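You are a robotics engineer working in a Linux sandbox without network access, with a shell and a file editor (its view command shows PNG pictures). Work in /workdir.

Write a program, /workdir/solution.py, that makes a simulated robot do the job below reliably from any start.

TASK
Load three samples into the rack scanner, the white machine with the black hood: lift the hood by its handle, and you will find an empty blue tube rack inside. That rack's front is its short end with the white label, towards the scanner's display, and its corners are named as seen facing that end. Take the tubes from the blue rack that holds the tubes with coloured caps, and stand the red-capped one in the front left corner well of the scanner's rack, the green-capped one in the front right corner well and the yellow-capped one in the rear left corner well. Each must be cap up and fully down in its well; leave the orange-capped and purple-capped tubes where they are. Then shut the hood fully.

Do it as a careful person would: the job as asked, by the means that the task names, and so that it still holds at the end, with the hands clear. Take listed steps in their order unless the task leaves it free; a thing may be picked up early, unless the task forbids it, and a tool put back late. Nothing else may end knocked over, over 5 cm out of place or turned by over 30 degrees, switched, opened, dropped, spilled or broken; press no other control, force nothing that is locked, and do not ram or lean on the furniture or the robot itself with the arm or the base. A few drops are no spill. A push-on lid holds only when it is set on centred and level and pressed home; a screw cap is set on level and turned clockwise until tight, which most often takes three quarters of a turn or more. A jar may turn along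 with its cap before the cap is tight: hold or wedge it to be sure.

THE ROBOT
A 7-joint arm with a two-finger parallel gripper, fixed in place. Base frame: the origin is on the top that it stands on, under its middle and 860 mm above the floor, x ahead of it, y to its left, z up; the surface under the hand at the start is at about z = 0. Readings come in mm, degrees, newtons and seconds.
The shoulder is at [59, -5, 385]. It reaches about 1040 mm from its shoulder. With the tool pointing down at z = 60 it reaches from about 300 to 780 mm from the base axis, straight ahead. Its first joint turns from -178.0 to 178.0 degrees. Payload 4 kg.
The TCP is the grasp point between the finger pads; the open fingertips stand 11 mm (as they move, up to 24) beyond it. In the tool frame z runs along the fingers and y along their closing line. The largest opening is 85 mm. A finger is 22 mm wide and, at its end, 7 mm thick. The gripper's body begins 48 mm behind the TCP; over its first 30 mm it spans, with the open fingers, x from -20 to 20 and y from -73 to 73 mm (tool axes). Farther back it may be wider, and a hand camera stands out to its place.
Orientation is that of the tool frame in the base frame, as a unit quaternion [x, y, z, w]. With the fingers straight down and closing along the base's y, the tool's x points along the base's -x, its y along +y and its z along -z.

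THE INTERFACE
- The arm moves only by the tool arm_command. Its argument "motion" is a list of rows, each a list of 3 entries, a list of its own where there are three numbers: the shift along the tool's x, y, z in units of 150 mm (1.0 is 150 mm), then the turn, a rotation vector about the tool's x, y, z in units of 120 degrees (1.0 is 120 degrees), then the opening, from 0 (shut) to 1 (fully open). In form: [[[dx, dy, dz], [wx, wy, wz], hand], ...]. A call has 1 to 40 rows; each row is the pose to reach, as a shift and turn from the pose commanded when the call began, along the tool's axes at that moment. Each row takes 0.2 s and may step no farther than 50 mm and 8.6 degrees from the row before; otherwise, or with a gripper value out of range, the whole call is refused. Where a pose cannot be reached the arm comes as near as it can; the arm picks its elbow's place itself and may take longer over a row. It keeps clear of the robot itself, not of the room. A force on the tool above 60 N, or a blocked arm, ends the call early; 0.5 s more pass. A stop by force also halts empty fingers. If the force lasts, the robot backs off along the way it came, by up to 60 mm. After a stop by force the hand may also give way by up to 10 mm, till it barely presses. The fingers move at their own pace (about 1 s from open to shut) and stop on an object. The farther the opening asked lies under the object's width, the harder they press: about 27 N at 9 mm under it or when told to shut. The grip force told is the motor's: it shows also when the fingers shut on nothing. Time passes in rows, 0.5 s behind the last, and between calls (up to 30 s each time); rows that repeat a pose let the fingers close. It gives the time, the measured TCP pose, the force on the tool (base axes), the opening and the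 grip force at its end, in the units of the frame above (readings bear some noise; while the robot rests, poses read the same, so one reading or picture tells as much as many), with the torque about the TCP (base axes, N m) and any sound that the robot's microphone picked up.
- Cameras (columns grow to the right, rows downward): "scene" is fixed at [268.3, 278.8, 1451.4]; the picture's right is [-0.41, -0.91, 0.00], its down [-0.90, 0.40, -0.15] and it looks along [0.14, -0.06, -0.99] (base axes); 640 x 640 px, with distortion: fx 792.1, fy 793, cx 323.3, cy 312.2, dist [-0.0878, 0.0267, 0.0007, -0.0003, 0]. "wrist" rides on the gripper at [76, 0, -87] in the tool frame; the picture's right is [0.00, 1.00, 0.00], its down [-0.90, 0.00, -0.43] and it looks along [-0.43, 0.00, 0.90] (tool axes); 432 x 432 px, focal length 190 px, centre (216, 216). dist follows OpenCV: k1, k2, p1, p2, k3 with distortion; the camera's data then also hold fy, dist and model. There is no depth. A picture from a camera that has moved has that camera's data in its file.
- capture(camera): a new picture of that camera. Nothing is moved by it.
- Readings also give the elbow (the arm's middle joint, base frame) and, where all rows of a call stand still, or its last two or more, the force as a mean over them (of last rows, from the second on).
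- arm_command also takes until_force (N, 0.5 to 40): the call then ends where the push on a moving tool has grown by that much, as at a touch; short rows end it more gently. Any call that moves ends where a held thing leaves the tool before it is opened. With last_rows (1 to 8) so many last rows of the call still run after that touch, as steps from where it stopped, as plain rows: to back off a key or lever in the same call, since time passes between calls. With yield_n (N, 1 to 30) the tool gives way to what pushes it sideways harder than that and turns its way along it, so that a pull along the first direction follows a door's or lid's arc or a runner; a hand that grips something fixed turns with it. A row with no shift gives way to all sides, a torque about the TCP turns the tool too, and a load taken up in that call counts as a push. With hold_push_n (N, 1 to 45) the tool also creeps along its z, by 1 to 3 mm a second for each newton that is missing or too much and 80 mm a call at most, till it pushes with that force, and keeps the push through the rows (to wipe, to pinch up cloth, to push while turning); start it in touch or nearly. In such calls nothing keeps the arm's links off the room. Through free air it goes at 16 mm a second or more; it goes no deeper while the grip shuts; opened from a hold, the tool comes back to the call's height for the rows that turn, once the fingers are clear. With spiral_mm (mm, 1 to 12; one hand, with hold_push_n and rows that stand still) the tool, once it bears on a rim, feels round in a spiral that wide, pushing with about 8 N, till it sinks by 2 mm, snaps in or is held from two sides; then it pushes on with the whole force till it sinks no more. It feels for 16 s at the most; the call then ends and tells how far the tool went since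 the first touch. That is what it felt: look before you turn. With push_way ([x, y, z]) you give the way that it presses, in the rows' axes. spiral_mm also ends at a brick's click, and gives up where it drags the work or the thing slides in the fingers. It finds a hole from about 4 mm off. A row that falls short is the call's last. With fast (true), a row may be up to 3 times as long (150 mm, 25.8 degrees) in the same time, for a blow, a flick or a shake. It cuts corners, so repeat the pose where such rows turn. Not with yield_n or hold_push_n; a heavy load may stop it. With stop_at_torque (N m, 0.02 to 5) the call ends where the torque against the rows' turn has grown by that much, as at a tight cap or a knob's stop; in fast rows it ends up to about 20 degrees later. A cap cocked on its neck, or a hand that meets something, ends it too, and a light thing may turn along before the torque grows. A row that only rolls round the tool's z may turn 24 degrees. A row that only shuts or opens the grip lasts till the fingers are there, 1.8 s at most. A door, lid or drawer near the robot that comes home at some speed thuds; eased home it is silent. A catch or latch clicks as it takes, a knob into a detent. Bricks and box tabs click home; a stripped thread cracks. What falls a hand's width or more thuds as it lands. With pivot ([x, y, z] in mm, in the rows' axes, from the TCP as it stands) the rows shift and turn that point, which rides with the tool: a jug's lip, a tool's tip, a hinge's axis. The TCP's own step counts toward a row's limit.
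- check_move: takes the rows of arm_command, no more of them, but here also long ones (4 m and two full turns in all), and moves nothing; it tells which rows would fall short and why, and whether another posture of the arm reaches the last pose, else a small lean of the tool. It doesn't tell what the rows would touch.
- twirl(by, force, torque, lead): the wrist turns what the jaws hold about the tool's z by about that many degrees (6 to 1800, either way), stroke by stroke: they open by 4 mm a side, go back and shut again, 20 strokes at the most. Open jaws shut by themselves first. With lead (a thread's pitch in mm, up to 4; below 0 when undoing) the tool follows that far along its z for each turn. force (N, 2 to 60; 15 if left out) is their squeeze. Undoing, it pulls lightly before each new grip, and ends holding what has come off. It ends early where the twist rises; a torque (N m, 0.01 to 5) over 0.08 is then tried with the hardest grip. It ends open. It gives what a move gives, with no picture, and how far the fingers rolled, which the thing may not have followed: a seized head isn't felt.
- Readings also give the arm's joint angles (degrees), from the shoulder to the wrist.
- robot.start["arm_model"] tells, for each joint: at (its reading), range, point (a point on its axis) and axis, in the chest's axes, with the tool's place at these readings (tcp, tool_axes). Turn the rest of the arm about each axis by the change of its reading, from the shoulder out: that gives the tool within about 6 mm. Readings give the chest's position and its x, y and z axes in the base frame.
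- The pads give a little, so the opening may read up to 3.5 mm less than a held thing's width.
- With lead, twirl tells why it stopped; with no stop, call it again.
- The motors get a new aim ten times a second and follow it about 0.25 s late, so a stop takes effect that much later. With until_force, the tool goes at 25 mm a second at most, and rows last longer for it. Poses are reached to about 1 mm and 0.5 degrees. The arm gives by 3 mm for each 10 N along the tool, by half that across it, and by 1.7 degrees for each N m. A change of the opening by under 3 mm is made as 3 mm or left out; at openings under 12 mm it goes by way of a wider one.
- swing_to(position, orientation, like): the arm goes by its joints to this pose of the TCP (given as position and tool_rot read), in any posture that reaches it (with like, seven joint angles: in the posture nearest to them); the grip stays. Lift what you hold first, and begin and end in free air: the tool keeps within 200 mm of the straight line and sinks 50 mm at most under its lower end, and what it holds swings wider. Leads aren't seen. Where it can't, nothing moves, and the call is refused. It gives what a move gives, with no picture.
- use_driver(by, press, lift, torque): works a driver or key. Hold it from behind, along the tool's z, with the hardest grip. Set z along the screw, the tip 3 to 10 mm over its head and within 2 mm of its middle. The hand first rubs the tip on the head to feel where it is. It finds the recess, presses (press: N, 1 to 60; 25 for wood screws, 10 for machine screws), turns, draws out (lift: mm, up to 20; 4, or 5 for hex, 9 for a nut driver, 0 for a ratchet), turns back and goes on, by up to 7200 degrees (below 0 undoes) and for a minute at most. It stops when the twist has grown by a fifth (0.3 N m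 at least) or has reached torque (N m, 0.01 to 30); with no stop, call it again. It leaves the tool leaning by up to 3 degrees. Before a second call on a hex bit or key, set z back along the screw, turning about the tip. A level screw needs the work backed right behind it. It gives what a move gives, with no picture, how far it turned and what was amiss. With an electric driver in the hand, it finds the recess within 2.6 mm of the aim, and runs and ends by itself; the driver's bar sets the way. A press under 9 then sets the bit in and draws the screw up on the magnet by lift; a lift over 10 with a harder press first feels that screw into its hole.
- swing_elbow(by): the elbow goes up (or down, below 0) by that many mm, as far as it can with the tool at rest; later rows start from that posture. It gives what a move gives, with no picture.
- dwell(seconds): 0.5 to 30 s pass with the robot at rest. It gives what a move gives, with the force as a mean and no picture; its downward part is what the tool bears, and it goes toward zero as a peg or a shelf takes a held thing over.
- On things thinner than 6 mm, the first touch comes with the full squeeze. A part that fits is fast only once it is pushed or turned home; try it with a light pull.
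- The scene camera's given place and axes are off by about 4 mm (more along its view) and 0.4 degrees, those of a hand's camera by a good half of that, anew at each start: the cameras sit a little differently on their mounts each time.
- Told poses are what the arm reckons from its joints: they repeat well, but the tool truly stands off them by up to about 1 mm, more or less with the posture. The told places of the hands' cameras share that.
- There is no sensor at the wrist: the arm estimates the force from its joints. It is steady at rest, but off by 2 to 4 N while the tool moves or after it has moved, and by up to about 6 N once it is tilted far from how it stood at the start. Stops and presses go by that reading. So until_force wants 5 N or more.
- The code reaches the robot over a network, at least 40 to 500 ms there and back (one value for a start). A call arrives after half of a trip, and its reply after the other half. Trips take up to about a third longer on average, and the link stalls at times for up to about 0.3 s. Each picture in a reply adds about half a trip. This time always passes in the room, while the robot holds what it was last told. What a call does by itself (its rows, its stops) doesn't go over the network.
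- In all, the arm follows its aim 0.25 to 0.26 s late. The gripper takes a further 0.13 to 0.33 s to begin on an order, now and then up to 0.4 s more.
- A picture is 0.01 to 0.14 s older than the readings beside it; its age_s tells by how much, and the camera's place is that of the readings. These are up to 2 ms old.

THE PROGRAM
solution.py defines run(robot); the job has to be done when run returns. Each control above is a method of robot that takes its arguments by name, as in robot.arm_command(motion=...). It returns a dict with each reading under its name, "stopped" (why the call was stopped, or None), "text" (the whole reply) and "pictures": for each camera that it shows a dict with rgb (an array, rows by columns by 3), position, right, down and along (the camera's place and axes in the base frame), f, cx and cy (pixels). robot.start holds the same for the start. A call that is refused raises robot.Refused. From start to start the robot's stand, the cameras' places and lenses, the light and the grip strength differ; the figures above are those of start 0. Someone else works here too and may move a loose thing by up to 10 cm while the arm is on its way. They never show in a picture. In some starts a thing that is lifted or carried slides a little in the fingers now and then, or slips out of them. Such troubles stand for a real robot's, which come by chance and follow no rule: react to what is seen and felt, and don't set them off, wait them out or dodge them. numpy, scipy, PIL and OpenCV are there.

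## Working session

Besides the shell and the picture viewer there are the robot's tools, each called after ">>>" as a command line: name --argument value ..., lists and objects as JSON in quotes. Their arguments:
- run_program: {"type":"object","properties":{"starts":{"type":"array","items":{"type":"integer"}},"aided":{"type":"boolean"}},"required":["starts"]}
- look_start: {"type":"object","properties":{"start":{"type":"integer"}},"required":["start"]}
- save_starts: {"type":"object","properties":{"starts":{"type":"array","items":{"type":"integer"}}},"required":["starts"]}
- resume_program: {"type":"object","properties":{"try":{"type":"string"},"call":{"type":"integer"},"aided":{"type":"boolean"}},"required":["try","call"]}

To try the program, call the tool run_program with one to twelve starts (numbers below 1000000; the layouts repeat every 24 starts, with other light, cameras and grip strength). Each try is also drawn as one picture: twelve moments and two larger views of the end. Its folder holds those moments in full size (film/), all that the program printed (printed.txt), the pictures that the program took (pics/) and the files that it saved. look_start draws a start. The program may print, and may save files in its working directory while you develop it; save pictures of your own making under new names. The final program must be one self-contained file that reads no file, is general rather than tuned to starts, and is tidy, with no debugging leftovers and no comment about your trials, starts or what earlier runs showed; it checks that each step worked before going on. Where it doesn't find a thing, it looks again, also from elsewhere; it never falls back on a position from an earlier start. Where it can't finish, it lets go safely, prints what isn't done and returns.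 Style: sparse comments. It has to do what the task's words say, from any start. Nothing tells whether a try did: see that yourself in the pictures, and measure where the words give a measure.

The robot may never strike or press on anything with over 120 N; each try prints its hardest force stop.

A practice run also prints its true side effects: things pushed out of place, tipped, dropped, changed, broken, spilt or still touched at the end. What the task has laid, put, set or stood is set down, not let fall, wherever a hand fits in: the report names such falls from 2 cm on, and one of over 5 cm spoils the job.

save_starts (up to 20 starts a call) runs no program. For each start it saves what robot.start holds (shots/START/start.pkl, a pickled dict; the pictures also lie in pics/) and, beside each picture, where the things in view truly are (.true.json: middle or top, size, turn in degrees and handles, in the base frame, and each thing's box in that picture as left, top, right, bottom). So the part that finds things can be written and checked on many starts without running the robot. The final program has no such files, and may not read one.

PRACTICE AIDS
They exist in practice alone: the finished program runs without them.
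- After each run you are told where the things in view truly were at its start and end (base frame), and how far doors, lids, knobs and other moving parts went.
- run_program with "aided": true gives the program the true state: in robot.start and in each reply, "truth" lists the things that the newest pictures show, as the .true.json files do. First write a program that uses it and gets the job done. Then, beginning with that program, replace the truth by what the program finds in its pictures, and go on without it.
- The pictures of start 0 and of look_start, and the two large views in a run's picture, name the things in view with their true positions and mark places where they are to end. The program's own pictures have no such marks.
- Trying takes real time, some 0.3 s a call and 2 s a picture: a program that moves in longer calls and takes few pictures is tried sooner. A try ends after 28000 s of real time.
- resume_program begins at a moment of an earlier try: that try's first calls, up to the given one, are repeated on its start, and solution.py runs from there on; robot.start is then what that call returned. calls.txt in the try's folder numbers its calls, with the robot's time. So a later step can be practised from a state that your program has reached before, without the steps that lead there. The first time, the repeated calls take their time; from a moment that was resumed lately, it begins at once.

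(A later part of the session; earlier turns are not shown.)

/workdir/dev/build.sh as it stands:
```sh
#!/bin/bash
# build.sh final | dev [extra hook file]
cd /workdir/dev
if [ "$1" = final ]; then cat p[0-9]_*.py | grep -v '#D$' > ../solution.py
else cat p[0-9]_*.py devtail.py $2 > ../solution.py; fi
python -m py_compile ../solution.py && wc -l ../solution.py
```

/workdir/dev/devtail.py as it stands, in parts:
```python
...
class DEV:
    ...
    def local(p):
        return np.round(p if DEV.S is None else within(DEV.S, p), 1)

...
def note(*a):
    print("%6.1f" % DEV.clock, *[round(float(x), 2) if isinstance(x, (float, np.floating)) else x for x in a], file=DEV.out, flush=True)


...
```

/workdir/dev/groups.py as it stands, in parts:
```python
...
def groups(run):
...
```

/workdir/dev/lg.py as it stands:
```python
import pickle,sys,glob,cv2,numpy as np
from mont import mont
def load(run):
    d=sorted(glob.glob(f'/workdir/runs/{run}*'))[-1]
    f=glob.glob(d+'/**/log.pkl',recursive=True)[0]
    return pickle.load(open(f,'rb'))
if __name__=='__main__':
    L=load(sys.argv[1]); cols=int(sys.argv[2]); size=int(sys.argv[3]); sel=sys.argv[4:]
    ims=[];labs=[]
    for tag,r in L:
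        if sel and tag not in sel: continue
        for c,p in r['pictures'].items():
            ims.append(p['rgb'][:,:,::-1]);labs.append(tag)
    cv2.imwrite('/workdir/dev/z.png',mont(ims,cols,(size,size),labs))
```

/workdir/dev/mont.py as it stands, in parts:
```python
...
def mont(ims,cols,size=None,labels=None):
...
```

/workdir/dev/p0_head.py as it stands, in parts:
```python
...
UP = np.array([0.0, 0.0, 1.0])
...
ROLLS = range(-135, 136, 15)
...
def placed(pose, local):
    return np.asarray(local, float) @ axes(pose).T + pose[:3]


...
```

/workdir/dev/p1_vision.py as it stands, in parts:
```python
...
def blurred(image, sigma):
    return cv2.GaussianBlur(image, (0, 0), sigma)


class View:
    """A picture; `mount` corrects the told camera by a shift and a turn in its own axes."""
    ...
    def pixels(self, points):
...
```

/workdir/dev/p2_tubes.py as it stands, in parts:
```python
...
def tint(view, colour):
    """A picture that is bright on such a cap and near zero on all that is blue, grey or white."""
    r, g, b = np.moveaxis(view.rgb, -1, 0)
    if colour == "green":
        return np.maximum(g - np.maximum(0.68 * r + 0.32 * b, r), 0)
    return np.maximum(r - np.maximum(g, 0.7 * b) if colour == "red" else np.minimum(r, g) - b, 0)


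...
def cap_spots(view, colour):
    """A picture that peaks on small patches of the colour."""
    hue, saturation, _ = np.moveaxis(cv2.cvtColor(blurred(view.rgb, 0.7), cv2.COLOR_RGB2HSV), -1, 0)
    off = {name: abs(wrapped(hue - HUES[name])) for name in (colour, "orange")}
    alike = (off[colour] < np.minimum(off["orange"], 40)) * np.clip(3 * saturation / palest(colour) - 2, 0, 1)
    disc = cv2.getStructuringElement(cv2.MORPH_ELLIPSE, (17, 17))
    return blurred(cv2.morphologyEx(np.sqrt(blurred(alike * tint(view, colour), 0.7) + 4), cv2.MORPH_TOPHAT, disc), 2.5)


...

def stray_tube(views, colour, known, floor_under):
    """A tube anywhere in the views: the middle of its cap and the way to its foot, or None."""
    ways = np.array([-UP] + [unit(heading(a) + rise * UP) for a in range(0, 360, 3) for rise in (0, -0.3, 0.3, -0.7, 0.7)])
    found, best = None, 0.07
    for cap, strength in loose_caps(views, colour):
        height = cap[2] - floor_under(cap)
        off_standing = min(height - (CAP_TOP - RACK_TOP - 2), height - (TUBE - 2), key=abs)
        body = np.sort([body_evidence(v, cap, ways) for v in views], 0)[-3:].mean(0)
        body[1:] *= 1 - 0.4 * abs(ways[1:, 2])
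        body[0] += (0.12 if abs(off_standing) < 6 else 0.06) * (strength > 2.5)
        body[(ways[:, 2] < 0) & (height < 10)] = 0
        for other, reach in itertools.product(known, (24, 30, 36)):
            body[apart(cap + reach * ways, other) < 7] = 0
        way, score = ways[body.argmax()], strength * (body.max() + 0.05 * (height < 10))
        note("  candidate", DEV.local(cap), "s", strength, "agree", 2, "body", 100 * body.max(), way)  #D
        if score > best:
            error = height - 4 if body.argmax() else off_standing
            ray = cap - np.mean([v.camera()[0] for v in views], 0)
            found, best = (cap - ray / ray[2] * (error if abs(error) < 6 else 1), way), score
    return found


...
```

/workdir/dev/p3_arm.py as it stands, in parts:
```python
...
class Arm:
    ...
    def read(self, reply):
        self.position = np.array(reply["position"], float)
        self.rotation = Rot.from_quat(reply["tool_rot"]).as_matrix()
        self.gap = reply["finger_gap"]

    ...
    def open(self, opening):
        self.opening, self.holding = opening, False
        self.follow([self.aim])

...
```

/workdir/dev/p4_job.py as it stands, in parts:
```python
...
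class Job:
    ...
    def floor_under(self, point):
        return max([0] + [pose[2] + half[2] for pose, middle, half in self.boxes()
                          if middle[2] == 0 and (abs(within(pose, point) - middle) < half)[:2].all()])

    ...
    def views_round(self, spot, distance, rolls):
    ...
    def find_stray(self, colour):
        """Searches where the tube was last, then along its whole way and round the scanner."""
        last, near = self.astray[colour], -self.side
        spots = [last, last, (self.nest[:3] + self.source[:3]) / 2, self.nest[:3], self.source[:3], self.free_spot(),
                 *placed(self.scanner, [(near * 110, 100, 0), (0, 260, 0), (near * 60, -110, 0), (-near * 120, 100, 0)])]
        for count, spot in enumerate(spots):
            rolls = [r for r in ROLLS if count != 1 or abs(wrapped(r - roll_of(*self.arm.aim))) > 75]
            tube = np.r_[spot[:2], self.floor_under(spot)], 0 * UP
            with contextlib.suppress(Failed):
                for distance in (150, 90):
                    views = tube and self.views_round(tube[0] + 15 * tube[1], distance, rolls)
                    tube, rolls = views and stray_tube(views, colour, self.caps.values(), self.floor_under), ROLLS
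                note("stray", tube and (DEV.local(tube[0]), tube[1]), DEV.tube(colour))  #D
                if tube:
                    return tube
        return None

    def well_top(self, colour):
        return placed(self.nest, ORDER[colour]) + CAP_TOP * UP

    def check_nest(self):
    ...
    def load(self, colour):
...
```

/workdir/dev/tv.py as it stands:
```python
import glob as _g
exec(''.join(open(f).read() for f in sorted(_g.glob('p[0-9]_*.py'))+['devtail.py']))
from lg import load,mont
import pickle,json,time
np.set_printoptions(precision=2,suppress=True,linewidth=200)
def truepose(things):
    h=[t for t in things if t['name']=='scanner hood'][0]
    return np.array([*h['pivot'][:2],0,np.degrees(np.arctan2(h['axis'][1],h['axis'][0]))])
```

```bash
cd /workdir/dev && time python groups.py FALSE,BAD,MISS 014 015 016 | cut -c1-150; ls /workdir/runs
```

```text
014_start0 80x4 red MISS d347 [-79.9 105.4   4. ] tilt 89
014_start0 102x4 red BAD d278 [-79.9 105.4   4. ] tilt 89 err [-2.9  0.4  6. ] da -9
014_start1 22x4 red MISS d318 [-147.  158.    4.] tilt 89
014_start1 52x4 red BAD d275 [-147.  158.    4.] tilt 89 err [-245.9 -266.6   32.5] da 18
014_start1 61x3 red MISS d251 [-147.  158.    4.] tilt 89
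014_start1 136x4 red FALSE d0 [-399.8  -85.1   52. ] [ 0.21 -0.98  0.  ]
014_start1 149x4 green BAD d346 [-110.   74.    4.] tilt 89 err [-272.  -151.1   13. ] da 78
014_start1 164x4 green BAD d304 [-110.   74.    4.] tilt 89 err [-2.  -4.6  0. ] da -90
014_start8 55x4 green FALSE d0 [-333.6  -44.    27.5] [0. 1. 0.]
014_start8 59x4 red BAD d247 [-157.7   55.9    4. ] tilt 89 err [ -49.8 -279.2   34.5] da -83
014_start8 59x4 green FALSE d0 [-334.4  -47.6   30.5] [-0.1   0.95 -0.29]
014_start8 64x4 green FALSE d0 [-281.9  -47.3   29. ] [-0.94 -0.2  -0.29]
014_start8 68x4 green FALSE d0 [-292.1  -47.4   28.5] [-0.95 -0.15 -0.29]
014_start8 73x4 green FALSE d0 [-305.5  -51.6   25. ] [-0.82  0.   -0.57]
014_start8 77x4 green FALSE d0 [-304.9  -50.    27.5] [-0.82  0.   -0.57]
014_start8 82x4 green FALSE d0 [-300.3  -53.    25. ] [-0.95 -0.15 -0.29]
015_start0 35x3 green MISS d328 [  40.3 -139.3    4. ] tilt 89
015_start0 38x4 green MISS d309 [  40.3 -139.3    4. ] tilt 89
015_start0 49x4 green MISS d395 [  40.3 -139.3    4. ] tilt 89
015_start0 57x3 green MISS d340 [  40.3 -139.3    4. ] tilt 89
015_start0 106x3 green MISS d340 [  40.3 -139.3    4. ] tilt 89
015_start1 74x4 green FALSE d0 [-316.8  -64.9    4. ] [-0.21 -0.98  0.  ]
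015_start2 70x4 green FALSE d0 [-332.2  -44.4   28.5] [-0.89 -0.34 -0.29]
016_start3 17x4 yellow FALSE d0 [ -0.7  98.2 103. ] [-0.16  0.99  0.  ]
016_start3 35x4 red FALSE d0 [-420.9 -106.     9.5] [-0.81 -0.59  0.  ]
016_start3 39x4 yellow FALSE d0 [-255.8  -29.5    4. ] [ 0.05 -0.96  0.29]
016_start3 57x4 yellow FALSE d0 [-262.8  244.3    3. ] [-0. -0. -1.]
016_start3 61x4 yellow FALSE d0 [-261.7  246.7    4. ] [-0.8   0.52  0.29]
016_start3 66x4 yellow FALSE d0 [-266.   240.9    4. ] [1. 0. 0.]
016_start3 70x4 yellow FALSE d0 [-263.7  244.     4. ] [-0.84  0.54  0.  ]
016_start3 75x4 yellow FALSE d0 [-264.9  243.2    4. ] [-0.05  1.    0.  ]
016_start3 79x4 yellow FALSE d0 [-264.2  243.5    4. ] [-0.05  1.    0.  ]
016_start3 84x4 yellow FALSE d0 [-286.8  267.7    4. ] [ 0.71 -0.41  0.57]
016_start3 88x4 yellow FALSE d0 [-287.   268.6    4. ] [ 0.61 -0.55  0.57]
016_start3 93x4 green BAD d232 [-257.4  254.6    4. ] tilt 89 err [ 1.1 -1.2  5. ] da -87
016_start5 22x4 green FALSE d0 [-294.  -65.    4.] [-0.25  0.93  0.29]
016_start5 31x4 green FALSE d0 [-305.9  -66.8    1. ] [-0. -0. -1.]
016_start5 57x4 red MISS d232 [-166.2   75.7    4. ] tilt 89
016_start5 61x4 red MISS d257 [-166.2   75.7    4. ] tilt 89
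016_start5 72x4 red MISS d272 [-166.2   75.7    4. ] tilt 89
016_start5 87x3 red MISS d274 [-166.2   75.7    4. ] tilt 89
016_start5 90x3 red BAD d358 [-166.2   75.7    4. ] tilt 89 err [ 4.4 20.   6. ] da 57
016_start5 104x4 red BAD d252 [-166.2   75.7    4. ] tilt 89 err [ -32.8 -287.3   34. ] da 27
016_start5 113x4 red MISS d272 [-166.2   75.7    4. ] tilt 89
016_start5 147x4 green FALSE d0 [-19.1 140.4 102.9] [-0.64 -0.52  0.57]
016_start5 156x4 green FALSE d0 [-18.8 139.8 102.9] [-0.66 -0.48  0.57]
016_start5 173x4 red MISS d232 [-166.2   75.7    4. ] tilt 89
016_start5 177x4 red MISS d257 [-166.2   75.7    4. ] tilt 89
016_start5 188x4 red MISS d271 [-166.2   75.7    4. ] tilt 89
016_start5 203x3 red MISS d274 [-166.2   75.7    4. ] tilt 89
016_start5 206x3 red BAD d358 [-166.2   75.7    4. ] tilt 89 err [ 4.4 19.9  6. ] da 57
016_start5 218x4 red MISS d210 [-168.3   52.3    4. ] tilt 89
016_start5 222x4 red MISS d230 [-168.3   52.3    4. ] tilt 89
016_start5 226x4 red MISS d253 [-168.3   52.3    4. ] tilt 89
016_start5 255x4 red MISS d231 [-168.3   52.3    4. ] tilt 89
016_start5 259x4 red MISS d253 [-168.3   52.3    4. ] tilt 89
016_start5 274x4 red MISS d232 [-168.3   52.3    4. ] tilt 89
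016_start5 282x3 red MISS d263 [-168.3   52.3    4. ] tilt 89
016_start6 49x4 green FALSE d0 [-312.8 -131.2   32. ] [-0.52  0.64  0.57]
016_start6 53x4 green FALSE d0 [-332.5 -101.    31.5] [0.75 0.33 0.57]
016_start8 13x4 yellow FALSE d0 [-400.   -51.4   28.4] [ 0.54 -0.84  0.  ]
016_start8 51x4 red BAD d186 [-399.5  -60.1   35. ] tilt 56 err [-4.4  1.8 13.5] da 41
016_start8 81x4 red BAD d228 [-399.5  -60.1   35. ] tilt 56 err [-2.4  3.   6.5] da 31
016_start8 81x4 yellow FALSE d0 [-400.4  -51.5   28.4] [-0.98 -0.21  0.  ]
016_start8 85x3 yellow FALSE d0 [-399.9  -51.    28.4] [ 0.87 -0.5   0.  ]
Counter({'ok0': 428, 'ok': 195, 'FALSE': 30, 'MISS': 24, 'BAD': 11})
003_start0
004_start4
005_start4
006_start4
007_start0
007_start1
007_start2
007_start3
007_start4
007_start5
007_start6
007_start7
008_start1
010_start3
010_start4
011_start4
012_start3
012_start4
013_start10
013_start11
013_start13
013_start4
013_start8
013_start9
014_start0
014_start1
014_start7
014_start8
015_start0
015_start1
015_start2
015_start4
016_start3
016_start5
016_start6
016_start8
real	1m24.730s
user	2m27.237s
sys	0m16.700s
```

```bash
cd /workdir/dev && cat > sc.py <<'E'
from groups import *
import glob
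if __name__=='__main__':
    G=[g for r in sys.argv[1:] for d in sorted(glob.glob('/workdir/runs/'+r+'*')) for g in groups(os.path.basename(d))]
    with Pool() as p: R=[l for ls in p.map(test,G) for l in ls]
    pickle.dump(R,open('R.pkl','wb'))
E
python sc.py 014 015 016; cat > sc2.py <<'E'
import pickle,re,numpy as np
R=pickle.load(open('R.pkl','rb'))
rows=[]
for k,l,det in R:
    if k in('ok','FALSE','BAD'):
        c=[(float(m.group(2)),float(m.group(4)),m.group(1)) for m in re.finditer(r'candidate \[(.*?)\] s (\S+) agree (\d) body (\S+)',det)]
        s,b,p=max(c,key=lambda x:x[0]*(x[1]/100+0.05*(float(x[2].split()[2])<10)))
        rows.append((s*(b/100+0.05*(float(p.split()[2])<10)),k,s,b,' '.join(l.split()[:5]),p))
rows.sort()
for r in rows:
    if r[0]<0.25 or r[1]!='ok': print('%.2f %s s%.1f b%.1f %s [%s]'%r)
E
python sc2.py
```

```text
0.04 FALSE s1.2 b3.0 016_start3 35x4 red FALSE d0 [-420.1 -105.2   10.5]
0.07 FALSE s0.9 b3.4 015_start1 74x4 green FALSE d0 [-318.1  -63.7    6. ]
0.08 FALSE s1.2 b6.6 016_start8 85x3 yellow FALSE d0 [-399.9  -51.    28.5]
0.08 FALSE s1.4 b5.4 014_start1 136x4 red FALSE d0 [-399.7  -84.9   53. ]
0.08 ok s0.9 b3.8 016_start5 79x4 red ok d211 [-163.    96.2    7.5]
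0.08 ok s0.8 b5.1 016_start5 195x4 red ok d211 [-163.3   96.2    7.5]
0.08 ok s1.1 b2.1 016_start3 44x4 green ok d242 [-353.   203.6    7. ]
0.08 FALSE s0.6 b13.8 014_start8 59x4 green FALSE d0 [-334.3  -47.3   31.5]
0.09 BAD s0.7 b13.7 014_start1 149x4 green BAD d346 [-369.4  -65.5   30. ]
0.10 FALSE s0.6 b16.8 014_start8 82x4 green FALSE d0 [-300.6  -53.    26. ]
0.10 FALSE s2.0 b0.1 016_start3 84x4 yellow FALSE d0 [-287.   267.5    3. ]
0.10 BAD s1.7 b6.1 014_start8 59x4 red BAD d247 [-402.1  -88.8   39.5]
0.11 BAD s1.2 b9.0 016_start5 104x4 red BAD d252 [-400.2  -85.3   45. ]
0.11 BAD s1.4 b3.0 016_start5 90x3 red BAD d358 [-169.9   97.8    0. ]
0.11 FALSE s2.3 b0.0 016_start3 57x4 yellow FALSE d0 [-262.7  244.6    4. ]
0.12 ok s1.1 b5.3 016_start5 169x4 red ok d211 [-163.2   97.5    6. ]
0.12 ok s0.9 b8.1 016_start5 53x4 red ok d211 [-163.2   97.5    5. ]
0.12 ok s0.6 b13.9 016_start5 251x4 red ok d240 [-166.8   75.     7.5]
0.12 BAD s1.3 b9.3 014_start1 52x4 red BAD d275 [-398.4  -89.    43.5]
0.13 FALSE s0.5 b26.3 014_start8 68x4 green FALSE d0 [-292.2  -47.1   29.5]
0.13 FALSE s2.5 b0.0 016_start3 75x4 yellow FALSE d0 [-265.1  242.7    2.5]
0.13 FALSE s0.6 b21.0 015_start2 70x4 green FALSE d0 [-332.4  -44.1   29.5]
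0.14 FALSE s2.7 b0.0 016_start3 66x4 yellow FALSE d0 [-266.1  240.8    3.5]
0.14 ok s0.9 b10.4 016_start5 192x3 red ok d230 [-164.2   96.8    5.5]
0.14 FALSE s0.7 b19.8 016_start6 49x4 green FALSE d0 [-312.5 -130.8   33. ]
0.14 FALSE s1.6 b9.2 016_start8 81x4 yellow FALSE d0 [-399.8  -50.7   32.5]
0.14 ok s0.8 b12.0 016_start5 76x3 red ok d231 [-163.7   96.5    7.5]
0.15 FALSE s2.9 b0.1 016_start3 88x4 yellow FALSE d0 [-287.3  268.1    0. ]
0.15 ok s1.1 b9.0 016_start5 44x4 red ok d213 [-163.3   97.5    4.5]
0.15 FALSE s3.0 b0.0 016_start3 79x4 yellow FALSE d0 [-264.6  242.8    1. ]
0.15 FALSE s0.6 b26.2 014_start8 55x4 green FALSE d0 [-333.4  -43.6   28.5]
0.15 ok s1.1 b9.0 016_start5 147x4 red ok d233 [-163.3   97.5    7. ]
0.15 FALSE s3.1 b0.0 016_start5 22x4 green FALSE d0 [-295.9  -67.5    1. ]
0.16 FALSE s0.5 b31.9 014_start8 77x4 green FALSE d0 [-304.9  -49.7   28.5]
0.16 FALSE s4.6 b3.5 016_start5 147x4 green FALSE d0 [-30.2 140.7 114. ]
0.16 ok s1.5 b5.4 016_start3 48x4 green ok d265 [-352.   202.     8.5]
0.16 FALSE s3.3 b0.0 016_start3 61x4 yellow FALSE d0 [-261.6  246.9    4.5]
0.17 FALSE s3.4 b0.0 016_start3 70x4 yellow FALSE d0 [-263.7  244.1    4.5]
0.17 ok s0.9 b14.4 016_start5 22x4 red ok d233 [-163.1   97.5    6.5]
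0.17 ok s1.2 b9.8 014_start1 160x4 red ok d263 [-147.2  135.9    7. ]
0.18 ok s1.8 b4.9 015_start1 21x4 red ok d250 [-315.6  241.     5.5]
0.18 FALSE s3.6 b0.0 016_start5 31x4 green FALSE d0 [-305.2  -65.9    2. ]
0.18 FALSE s3.5 b0.3 016_start3 39x4 yellow FALSE d0 [-256.  -30.    1.]
0.18 ok s0.6 b33.4 015_start4 82x4 yellow ok d250 [ 41.2  83.5 106. ]
0.19 ok s1.2 b10.9 014_start1 26x4 red ok d263 [-146.7  136.1    7. ]
0.19 FALSE s0.5 b38.8 014_start8 64x4 green FALSE d0 [-282.1  -46.9   30. ]
0.19 ok s1.3 b10.0 016_start5 26x4 red ok d213 [-163.8   97.4    5. ]
0.19 FALSE s3.7 b5.2 016_start5 156x4 green FALSE d0 [-21.3 139.5 105.5]
0.19 ok s1.2 b11.3 016_start5 209x4 red ok d214 [-163.4   97.7    7.5]
0.20 ok s1.3 b10.3 016_start5 142x4 red ok d213 [-163.4   97.7    7.5]
0.20 ok s1.3 b10.4 016_start5 17x4 red ok d213 [-163.3   96.9    4.5]
0.20 ok s1.0 b15.8 016_start5 246x4 red ok d211 [-166.3   74.2    6.5]
0.21 BAD s1.9 b6.0 016_start5 206x3 red BAD d358 [-170.    97.7    0. ]
0.21 FALSE s2.8 b7.3 016_start3 17x4 yellow FALSE d0 [ -0.7  98.2 103. ]
0.22 ok s1.3 b12.1 016_start5 151x4 red ok d213 [-163.3   97.4    6. ]
0.22 ok s0.7 b31.7 015_start4 94x4 yellow ok d250 [ 41.7  83.1 104. ]
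0.22 ok s1.9 b7.2 015_start0 71x4 yellow ok d252 [-243.2  256.9    7. ]
0.23 ok s1.3 b13.2 016_start5 31x4 red ok d233 [-163.1   97.6    7.5]
0.23 ok s1.1 b16.4 016_start5 13x4 red ok d232 [-163.7   97.2    5. ]
0.23 ok s1.3 b13.2 016_start5 40x4 red ok d232 [-163.6   97.5    6.5]
0.24 ok s1.0 b19.5 016_start5 156x4 red ok d233 [-163.1   97.     5.5]
0.24 FALSE s0.7 b37.2 016_start6 53x4 green FALSE d0 [-332.1 -100.9   32.5]
0.24 ok s1.4 b12.0 016_start5 160x4 red ok d213 [-163.2   97.3    5. ]
0.26 FALSE s0.6 b46.5 014_start8 73x4 green FALSE d0 [-305.5  -51.2   26. ]
0.30 FALSE s5.9 b5.1 016_start8 13x4 yellow FALSE d0 [-435.4  -39.    41. ]
0.38 BAD s3.1 b12.2 016_start3 93x4 green BAD d232 [-236.8  255.9   10. ]
0.52 BAD s4.8 b10.9 016_start8 51x4 red BAD d186 [-400.6  -76.3   49.5]
0.98 BAD s2.5 b33.6 014_start1 164x4 green BAD d304 [-123.4   55.4    7. ]
0.99 BAD s5.9 b16.8 016_start8 81x4 red BAD d228 [-400.   -76.    48.5]
1.04 BAD s3.0 b29.6 014_start0 102x4 red BAD d278 [-78.2 128.1   5.5]
```

```bash
cd /workdir/dev && python - <<'E'
import re
s=open('p2_tubes.py').read()
s=s.replace('''    return blurred(cv2.morphologyEx(np.sqrt(blurred(alike * tint(view, colour), 0.7) + 4), cv2.MORPH_TOPHAT, disc), 2.5)
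''','''    level = np.sqrt(blurred(alike * tint(view, colour), 0.7) + 4) - 2
    broad = cv2.morphologyEx(level, cv2.MORPH_OPEN, disc)
    return blurred(level - broad - 0.2 * cv2.dilate(broad, disc), 2.5)
''')
s=s.replace('def stray_tube(views, colour, known, floor_under):','def stray_tube(views, colour, known, floor_under, enough=0.13):')
s=s.replace('found, best = None, 0.07','found, best = None, enough')
s=s.replace('strength * (body.max() + 0.05 * (height < 10))','strength * (body.max() + min(0.05, 2 * body.max()) * (height < 10))')
open('p2_tubes.py','w').write(s)
E
cat tv.py | head -20; cat zoom.py; ./build.sh dev; python groups.py FALSE,BAD,MISS 014 015 016 | cut -c1-150
```

```text
import glob as _g
exec(''.join(open(f).read() for f in sorted(_g.glob('p[0-9]_*.py'))+['devtail.py']))
from lg import load,mont
import pickle,json,time
np.set_printoptions(precision=2,suppress=True,linewidth=200)
def truepose(things):
    h=[t for t in things if t['name']=='scanner hood'][0]
    return np.array([*h['pivot'][:2],0,np.degrees(np.arctan2(h['axis'][1],h['axis'][0]))])
import sys
from lg import *
L=load(sys.argv[1]); cols=int(sys.argv[2]); size=int(sys.argv[3]); cx,cy,h=map(int,sys.argv[4].split(',')); sel=sys.argv[5:]
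ims=[];labs=[]
for tag,r in L:
    if sel and not any(tag.startswith(s) for s in sel): continue
    for c,p in r['pictures'].items():
        if c!='wrist': continue
        im=p['rgb'][cy-h:cy+h,cx-h:cx+h,::-1]
        ims.append((255*(im/255.)**0.7).astype(np.uint8));labs.append(tag)
cv2.imwrite('/workdir/dev/z.png',mont(ims,cols,(size,size),labs))
1252 ../solution.py
014_start0 80x4 red MISS d347 [-79.9 105.4   4. ] tilt 89
014_start0 102x4 red BAD d278 [-79.9 105.4   4. ] tilt 89 err [-2.9  0.4  6. ] da -9
014_start1 22x4 red MISS d318 [-147.  158.    4.] tilt 89
014_start1 61x3 red MISS d251 [-147.  158.    4.] tilt 89
014_start1 164x4 green BAD d304 [-110.   74.    4.] tilt 89 err [-2.  -4.6  0. ] da -90
015_start0 35x3 green MISS d328 [  40.3 -139.3    4. ] tilt 89
015_start0 38x4 green MISS d309 [  40.3 -139.3    4. ] tilt 89
015_start0 49x4 green MISS d395 [  40.3 -139.3    4. ] tilt 89
015_start0 57x3 green MISS d340 [  40.3 -139.3    4. ] tilt 89
015_start0 106x3 green MISS d340 [  40.3 -139.3    4. ] tilt 89
016_start3 17x4 yellow FALSE d0 [ -0.7  98.2 103. ] [-0.16  0.99  0.  ]
016_start3 93x4 green BAD d232 [-257.4  254.6    4. ] tilt 89 err [ 1.1 -1.2  5. ] da -87
016_start5 53x4 red MISS d211 [-166.2   75.7    4. ] tilt 89
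016_start5 57x4 red MISS d232 [-166.2   75.7    4. ] tilt 89
016_start5 61x4 red MISS d257 [-166.2   75.7    4. ] tilt 89
016_start5 72x4 red MISS d272 [-166.2   75.7    4. ] tilt 89
016_start5 79x4 red MISS d211 [-166.2   75.7    4. ] tilt 89
016_start5 87x3 red MISS d274 [-166.2   75.7    4. ] tilt 89
016_start5 104x4 red MISS d252 [-166.2   75.7    4. ] tilt 89
016_start5 113x4 red MISS d272 [-166.2   75.7    4. ] tilt 89
016_start5 147x4 green FALSE d0 [-19.1 140.4 102.9] [-0.64 -0.52  0.57]
016_start5 156x4 green FALSE d0 [-18.8 139.8 102.9] [-0.66 -0.48  0.57]
016_start5 169x4 red MISS d211 [-166.2   75.7    4. ] tilt 89
016_start5 173x4 red MISS d232 [-166.2   75.7    4. ] tilt 89
016_start5 177x4 red MISS d257 [-166.2   75.7    4. ] tilt 89
016_start5 188x4 red MISS d271 [-166.2   75.7    4. ] tilt 89
016_start5 195x4 red MISS d211 [-166.2   75.7    4. ] tilt 89
016_start5 203x3 red MISS d274 [-166.2   75.7    4. ] tilt 89
016_start5 206x3 red BAD d358 [-166.2   75.7    4. ] tilt 89 err [ 4.4 19.9  6. ] da 57
016_start5 218x4 red MISS d210 [-168.3   52.3    4. ] tilt 89
016_start5 222x4 red MISS d230 [-168.3   52.3    4. ] tilt 89
016_start5 226x4 red MISS d253 [-168.3   52.3    4. ] tilt 89
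016_start5 251x4 red MISS d240 [-168.3   52.3    4. ] tilt 89
016_start5 255x4 red MISS d231 [-168.3   52.3    4. ] tilt 89
016_start5 259x4 red MISS d253 [-168.3   52.3    4. ] tilt 89
016_start5 274x4 red MISS d232 [-168.3   52.3    4. ] tilt 89
016_start5 282x3 red MISS d263 [-168.3   52.3    4. ] tilt 89
016_start8 13x4 yellow FALSE d0 [-400.   -51.4   28.4] [ 0.54 -0.84  0.  ]
016_start8 51x4 red BAD d186 [-399.5  -60.1   35. ] tilt 56 err [-4.4  1.8 13.5] da 41
016_start8 81x4 red BAD d228 [-399.5  -60.1   35. ] tilt 56 err [-2.4  3.   6.5] da 31
016_start8 81x4 yellow FALSE d0 [-400.4  -51.5   28.4] [-0.98 -0.21  0.  ]
016_start8 85x3 yellow FALSE d0 [-399.9  -51.    28.4] [ 0.87 -0.5   0.  ]
Counter({'ok0': 469, 'ok': 189, 'MISS': 30, 'BAD': 6, 'FALSE': 6})
```

```bash
cd /workdir/dev && python - <<'E'
from tv import *
L=dict(pickle.load(open('/workdir/runs/016_start3/log.pkl','rb')))
L2=dict(pickle.load(open('/workdir/runs/016_start8/log.pkl','rb')))
ims=[];labs=[]
for LL,run,tags,c in ((L,'016_start3',range(93,97),(-257.4,254.6,4)),(L2,'016_start8',range(51,55),(-399.5,-60,35))):
    st=pickle.load(open(f'/workdir/runs/{run}/state.pkl','rb'))
    for t in tags:
        v=View(LL[str(t)]['pictures']['wrist'],st['mount'])
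        u,w=v.pixels(placed(st['S'],c)).astype(int)
        im=np.pad(v.rgb,((50,50),(50,50),(0,0)))[w+5:w+95,u+5:u+95,::-1]
        ims.append((255*(im/255.)**0.8).astype(np.uint8));labs.append(str(t))
cv2.imwrite('z.png',mont(ims,4,(300,300),labs))
E
```

```text
(no output)
```

View /workdir/dev/z.png

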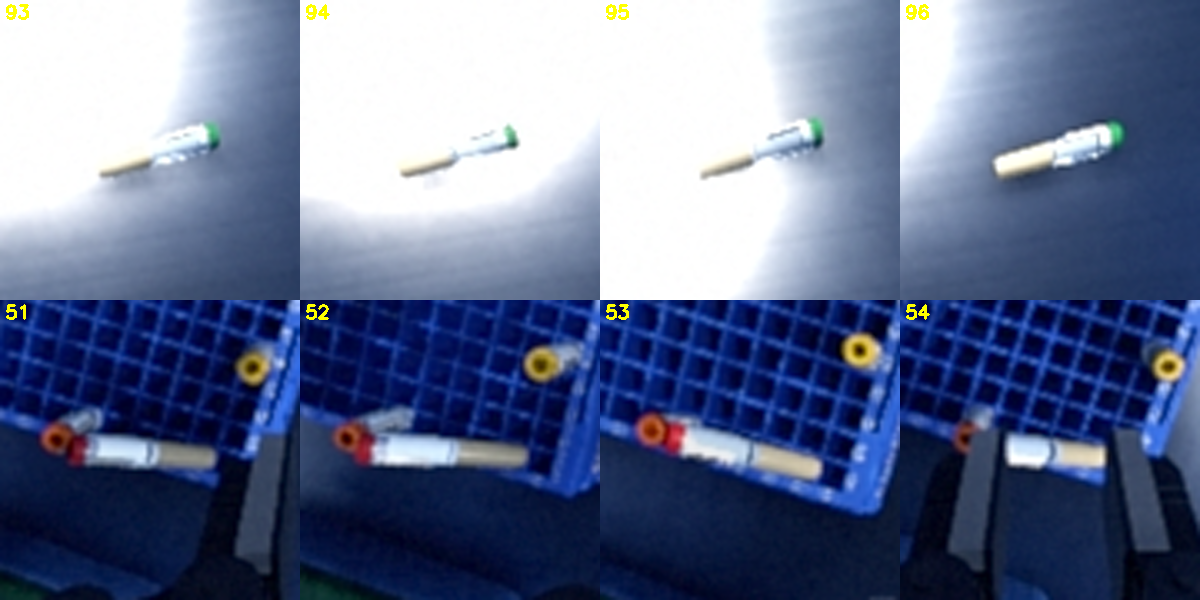

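```bash
cd /workdir/dev && python - <<'E'
s=open('p2_tubes.py').read()
s=s.replace('floor_under, enough=0.13):','floor_under, enough=0.125):').replace('(error if abs(error) < 6 else 1)','(error if abs(error) < 7.5 else 1)')
open('p2_tubes.py','w').write(s)
s=open('p4_job.py').read()
old=s[s.index('            tube = np.r_[spot[:2], self.floor_under(spot)], 0 * UP'):s.index('    def well_top')]
new='''            with contextlib.suppress(Failed):
                views = self.views_round(np.r_[spot[:2], self.floor_under(spot)], 150, rolls)
                tube = stray_tube(views, colour, self.caps.values(), self.floor_under)
                if tube:
                    views = self.views_round(tube[0] + 15 * tube[1], 90, ROLLS)
                    tube = stray_tube(views, colour, self.caps.values(), self.floor_under, 0.07)
                note("stray", tube and (DEV.local(tube[0]), tube[1]), DEV.tube(colour))  #D
                if tube:
                    return tube
        return None

'''
s=s.replace(old,new)
open('p4_job.py','w').write(s)
E
(cat drops.py; echo 'SEED, DROP, KINDS = 2, list(ORDER), ["source","carry","carry","edge","edge","nest","sponge","reader"]') > h.py; ./build.sh dev h.py
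```

```text
1294 ../solution.py
```

>>> run_program --starts '[5,8]' --aided true

```text
start 5: the program ran to its end; ended at 505 s after 240 calls; force stops 0; side effects: none; picture: runs/017_start5/film.png
truly, at the start (base frame, mm): scanner hood middle [616.0, 374.0, 113.0], turned to -0.0 degrees (shut 0.0, open 100.0); empty rack well h1 top [558.0, 388.0, 76.0], turned -135.0 degrees; stored tube middle [553.0, -247.0, 376.0], turned 135.0 degrees; stored tube middle [559.0, -241.0, 376.0], turned 0.0 degrees; stored tube middle [566.0, -235.0, 376.0], turned -135.0 degrees; stock rack middle [578.0, -293.0, 494.0], turned -135.0 degrees; stock rack middle [492.0, -378.0, 494.0], turned -135.0 degrees; sample rack middle [578.0, -292.0, 366.0], turned -135.0 degrees; stock rack middle [664.0, -206.0, 494.0], turned -135.0 degrees; stored tube middle [480.0, -320.0, 233.0], turned -135.0 degrees; stored tube middle [473.0, -326.0, 233.0], turned 0.0 degrees; stored tube middle [467.0, -332.0, 233.0], turned 135.0 degrees; sample tube middle [566.0, -234.0, 233.0], turned -135.0 degrees; stored tube middle [460.0, -339.0, 233.0], turned -90.0 degrees; stored tube middle [486.0, -326.0, 233.0], turned -90.0 degrees; stored tube middle [454.0, -345.0, 233.0], turned 45.0 degrees
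truly, at the end (base frame, mm): scanner hood middle [616.0, 374.0, 113.0], turned to -0.0 degrees (shut 0.0, open 100.0); rack scanner middle [615.0, 375.0, 43.0], turned -135.0 degrees; tube reader middle [453.0, 241.0, 31.0], turned -135.0 degrees; rack scanner cord middle [752.0, 210.0, 9.0]; tube reader cord middle [598.0, 108.0, 7.0]; rack scanner plug middle [819.0, 143.0, 72.0], turned -135.0 degrees; window sponge middle [523.0, 28.0, 16.0]
truly, parts that move: scanner hood turns from 0 (shut) to 100 (open) degrees: -0 at the start, -0 to 100 on the way, -0 at the end; scan key slides from 0 (shut) to 2 (open) mm: -0 at the start, -0 to -0 on the way, -0 at the end; clear key slides from 0 (shut) to 2 (open) mm: -0 at the start, -0 to -0 on the way, -0 at the end

start 8: the program ran to its end; ended at 548 s after 270 calls; force stops 0; side effects: none; picture: runs/017_start8/film.png
truly, at the start (base frame, mm): scanner hood middle [616.0, 374.0, 113.0], turned to -0.0 degrees (shut 0.0, open 100.0); red capped tube middle [426.0, 1.0, 21.0], turned -135.0 degrees; yellow capped tube middle [400.0, -25.0, 21.0], turned -135.0 degrees; green capped tube middle [381.0, -44.0, 21.0], turned -135.0 degrees; sample rack middle [748.0, -121.0, 366.0], turned -135.0 degrees; stored tube middle [778.0, -22.0, 233.0], turned 90.0 degrees; stored tube middle [784.0, -16.0, 233.0], turned -45.0 degrees; stored tube middle [790.0, -9.0, 233.0], turned -180.0 degrees; stored tube middle [797.0, -3.0, 233.0], turned 45.0 degrees; stored tube middle [803.0, 4.0, 233.0], turned -90.0 degrees; stored tube middle [816.0, 16.0, 233.0], turned 0.0 degrees; stored tube middle [822.0, 23.0, 233.0], turned -135.0 degrees; stored tube middle [650.0, -150.0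, 233.0], turned -135.0 degrees; stored tube middle [644.0, -156.0, 233.0], turned 0.0 degrees; stored tube middle [637.0, -162.0, 233.0], turned 135.0 degrees; stored tube middle [631.0, -169.0, 233.0], turned -90.0 degrees
truly, at the end (base frame, mm): scanner hood middle [616.0, 374.0, 113.0], turned to -0.0 degrees (shut 0.0, open 100.0); rack scanner middle [615.0, 375.0, 43.0], turned -135.0 degrees; tube reader middle [453.0, 241.0, 31.0], turned -135.0 degrees; rack scanner cord middle [752.0, 210.0, 9.0]; tube reader cord middle [598.0, 108.0, 7.0]; rack scanner plug middle [819.0, 143.0, 72.0], turned -135.0 degrees; window sponge middle [523.0, 28.0, 16.0]
truly, parts that move: scanner hood turns from 0 (shut) to 100 (open) degrees: -0 at the start, -0 to 99.8 on the way, -0 at the end; scan key slides from 0 (shut) to 2 (open) mm: -0 at the start, -0 to -0 on the way, -0 at the end; clear key slides from 0 (shut) to 2 (open) mm: -0 at the start, -0 to -0 on the way, -0 at the end
```

```bash
cd /workdir/dev && cat ev.sh; ./ev.sh 017 | cut -c1-190
```

```text
#!/bin/bash
# ev.sh RUN : events only
for d in ../runs/$1*; do echo "== $d"
grep -v '^ *[0-9.]* *\.\(arm\|swi\|pic\|dwe\)' $d/out.txt | grep -v 'sighting\|nest (\|source True\|purple\| scanner (\|wall\|cap check\|candidate\|chose.*cost \(60\|120\) \|on purpose\|foot edge\| insert ' | sed 's/array//g; s/  */ /g; s/[][(),]//g' | cut -c1-150; done
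== ../runs/017_start5
 109.6 chose -394.3 -37.3 52.8 roll -100.71 cost 0 46.03 crowd 1.43 16 tilt 15.0
 130.4 DROP red carry -147.9 67.9 161.9
 157.5 stray -122.4 87.3 4.  -0.1 -1.  0.  'true' -138.6 72.1 4.  177.0 89
 157.5 chose -137.2 75.3 27.7 roll 53.9 cost 18.43 40.29 crowd 0 18.0 tilt 0.0
 176.6 touch down 0.76
 231.9 stray -285.  245.1 4.  -0.6 -0.8 0.  'true' -306.2 242.5 4.  141.0 89
 252.3 touch down 0.05
 274.1 poke 0. 0. 0.1 0.  sunk 15.85 of 15.89
 294.2 chose -456.6 -39.5 52.9 roll -120.71 cost 0 59.46 crowd 1.43 16 tilt 15.0
 312.2 DROP green carry -311.6 -18.5 156.7
 339.2 stray -325.5 -22.6 40.  -0. -0. -1. 'true' -326.  -23.3 19.  13.0 0
 339.2 chose -322.8 -18.8 51.4 roll -90.65 cost 0 0.79 crowd 0 16 tilt 15.0
 365.5 poke 0. 0.  0.9 -1.  sunk -0.36 of 24.66
 369.9 poke 0. 0.  0.2 -0.3 sunk -0.06 of 24.66
 376.2 poke -0.5 0.2 -0.2 0.5 sunk 22.94 of 24.66
 393.5 chose -430. -38.4 53.1 roll -110.73 cost 0 50.51 crowd 1.43 16 tilt 15.0
 417.0 DROP yellow edge  4.4 94.2 164. 
 443.8 stray -23.8 92.7 138.9 -0. -0. -1. 'true' -22.6 91.9 118.  0.0 0
 443.8 chose -27.8 95.1 150.3 roll -20.14 cost 0 0.41 crowd 0 16 tilt 15.0
 467.4 poke 0. 0.  0.3 -0.2 sunk 23.01 of 24.44
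 504.2 hood 0.6 1.1 1.8 0.0
== ../runs/017_start8
 107.7 chose -394.6 -36.9 53.1 roll -100.72 cost 0 45.96 crowd 1.43 16 tilt 15.0
 123.0 DROP red source -395.9 -52.1 130.2
 147.2 stray -409.3 -88.6 28.7 -0.4 0.9 0.  'true' -399.5 -70.  29.  20.0 89
 147.2 chose -397.5 -62.1 52.5 roll -67.66 cost 30.0 50.87 crowd 0 18.0 tilt 0.0
 158.8 touch down 0.84
 209.5 stray -274.6 245.3 4.  -0.6 -0.8 0.  'true' -296.3 242.5 4.  139.0 89
 228.8 touch down 0.05
 249.8 poke 0. 0. -0.2 0.1 sunk 15.27 of 15.42
 268.5 chose -456.9 -38.8 53.5 roll -120.71 cost 0 59.57 crowd 1.43 16 tilt 15.0
 283.9 DROP green source -444.7 -36.1 95.6
 308.9 stray -519.5 -36.7 4.  0.8 0.6 0.  'true' -498.5 -40.3 4.  -53.0 89
 308.9 chose -500.6 -38.7 27.7 roll -128.45 cost 0.0 63.19 crowd 0 18.0 tilt 0.0
 321.5 touch down 0.36
 374.9 stray -284.7 244.5 4.  -0.7 -0.7 0.  'true' -306.2 242.5 4.  138.0 89
 394.9 touch down 0.05
 414.7 poke 0. 0. 0.3 0.4 sunk 0.25 of 15.59
 419.8 poke -0.6 -0.2 -0.7 -0.1 sunk 15.15 of 15.59
 438.9 chose -430.2 -37.2 53.2 roll -110.73 cost 0 50.8 crowd 1.43 16 tilt 15.0
 459.6 DROP yellow reader -180.8 72.9 159.9
 486.6 stray -186.5 77.7 85.5 -0. -0. -1. 'true' -186.  77.1 65.  -1.0 0
 486.6 chose -187.7 82.2 96.9 roll -60.47 cost 0 0.81 crowd 0 16 tilt 15.0
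 511.5 poke 0. 0.  0.2 -0.2 sunk 23.25 of 23.76
 547.1 hood -1.4 1.2 1.5 -0.1
```

```bash
cd /workdir/dev && ./build.sh dev
```

```text
1253 ../solution.py
```

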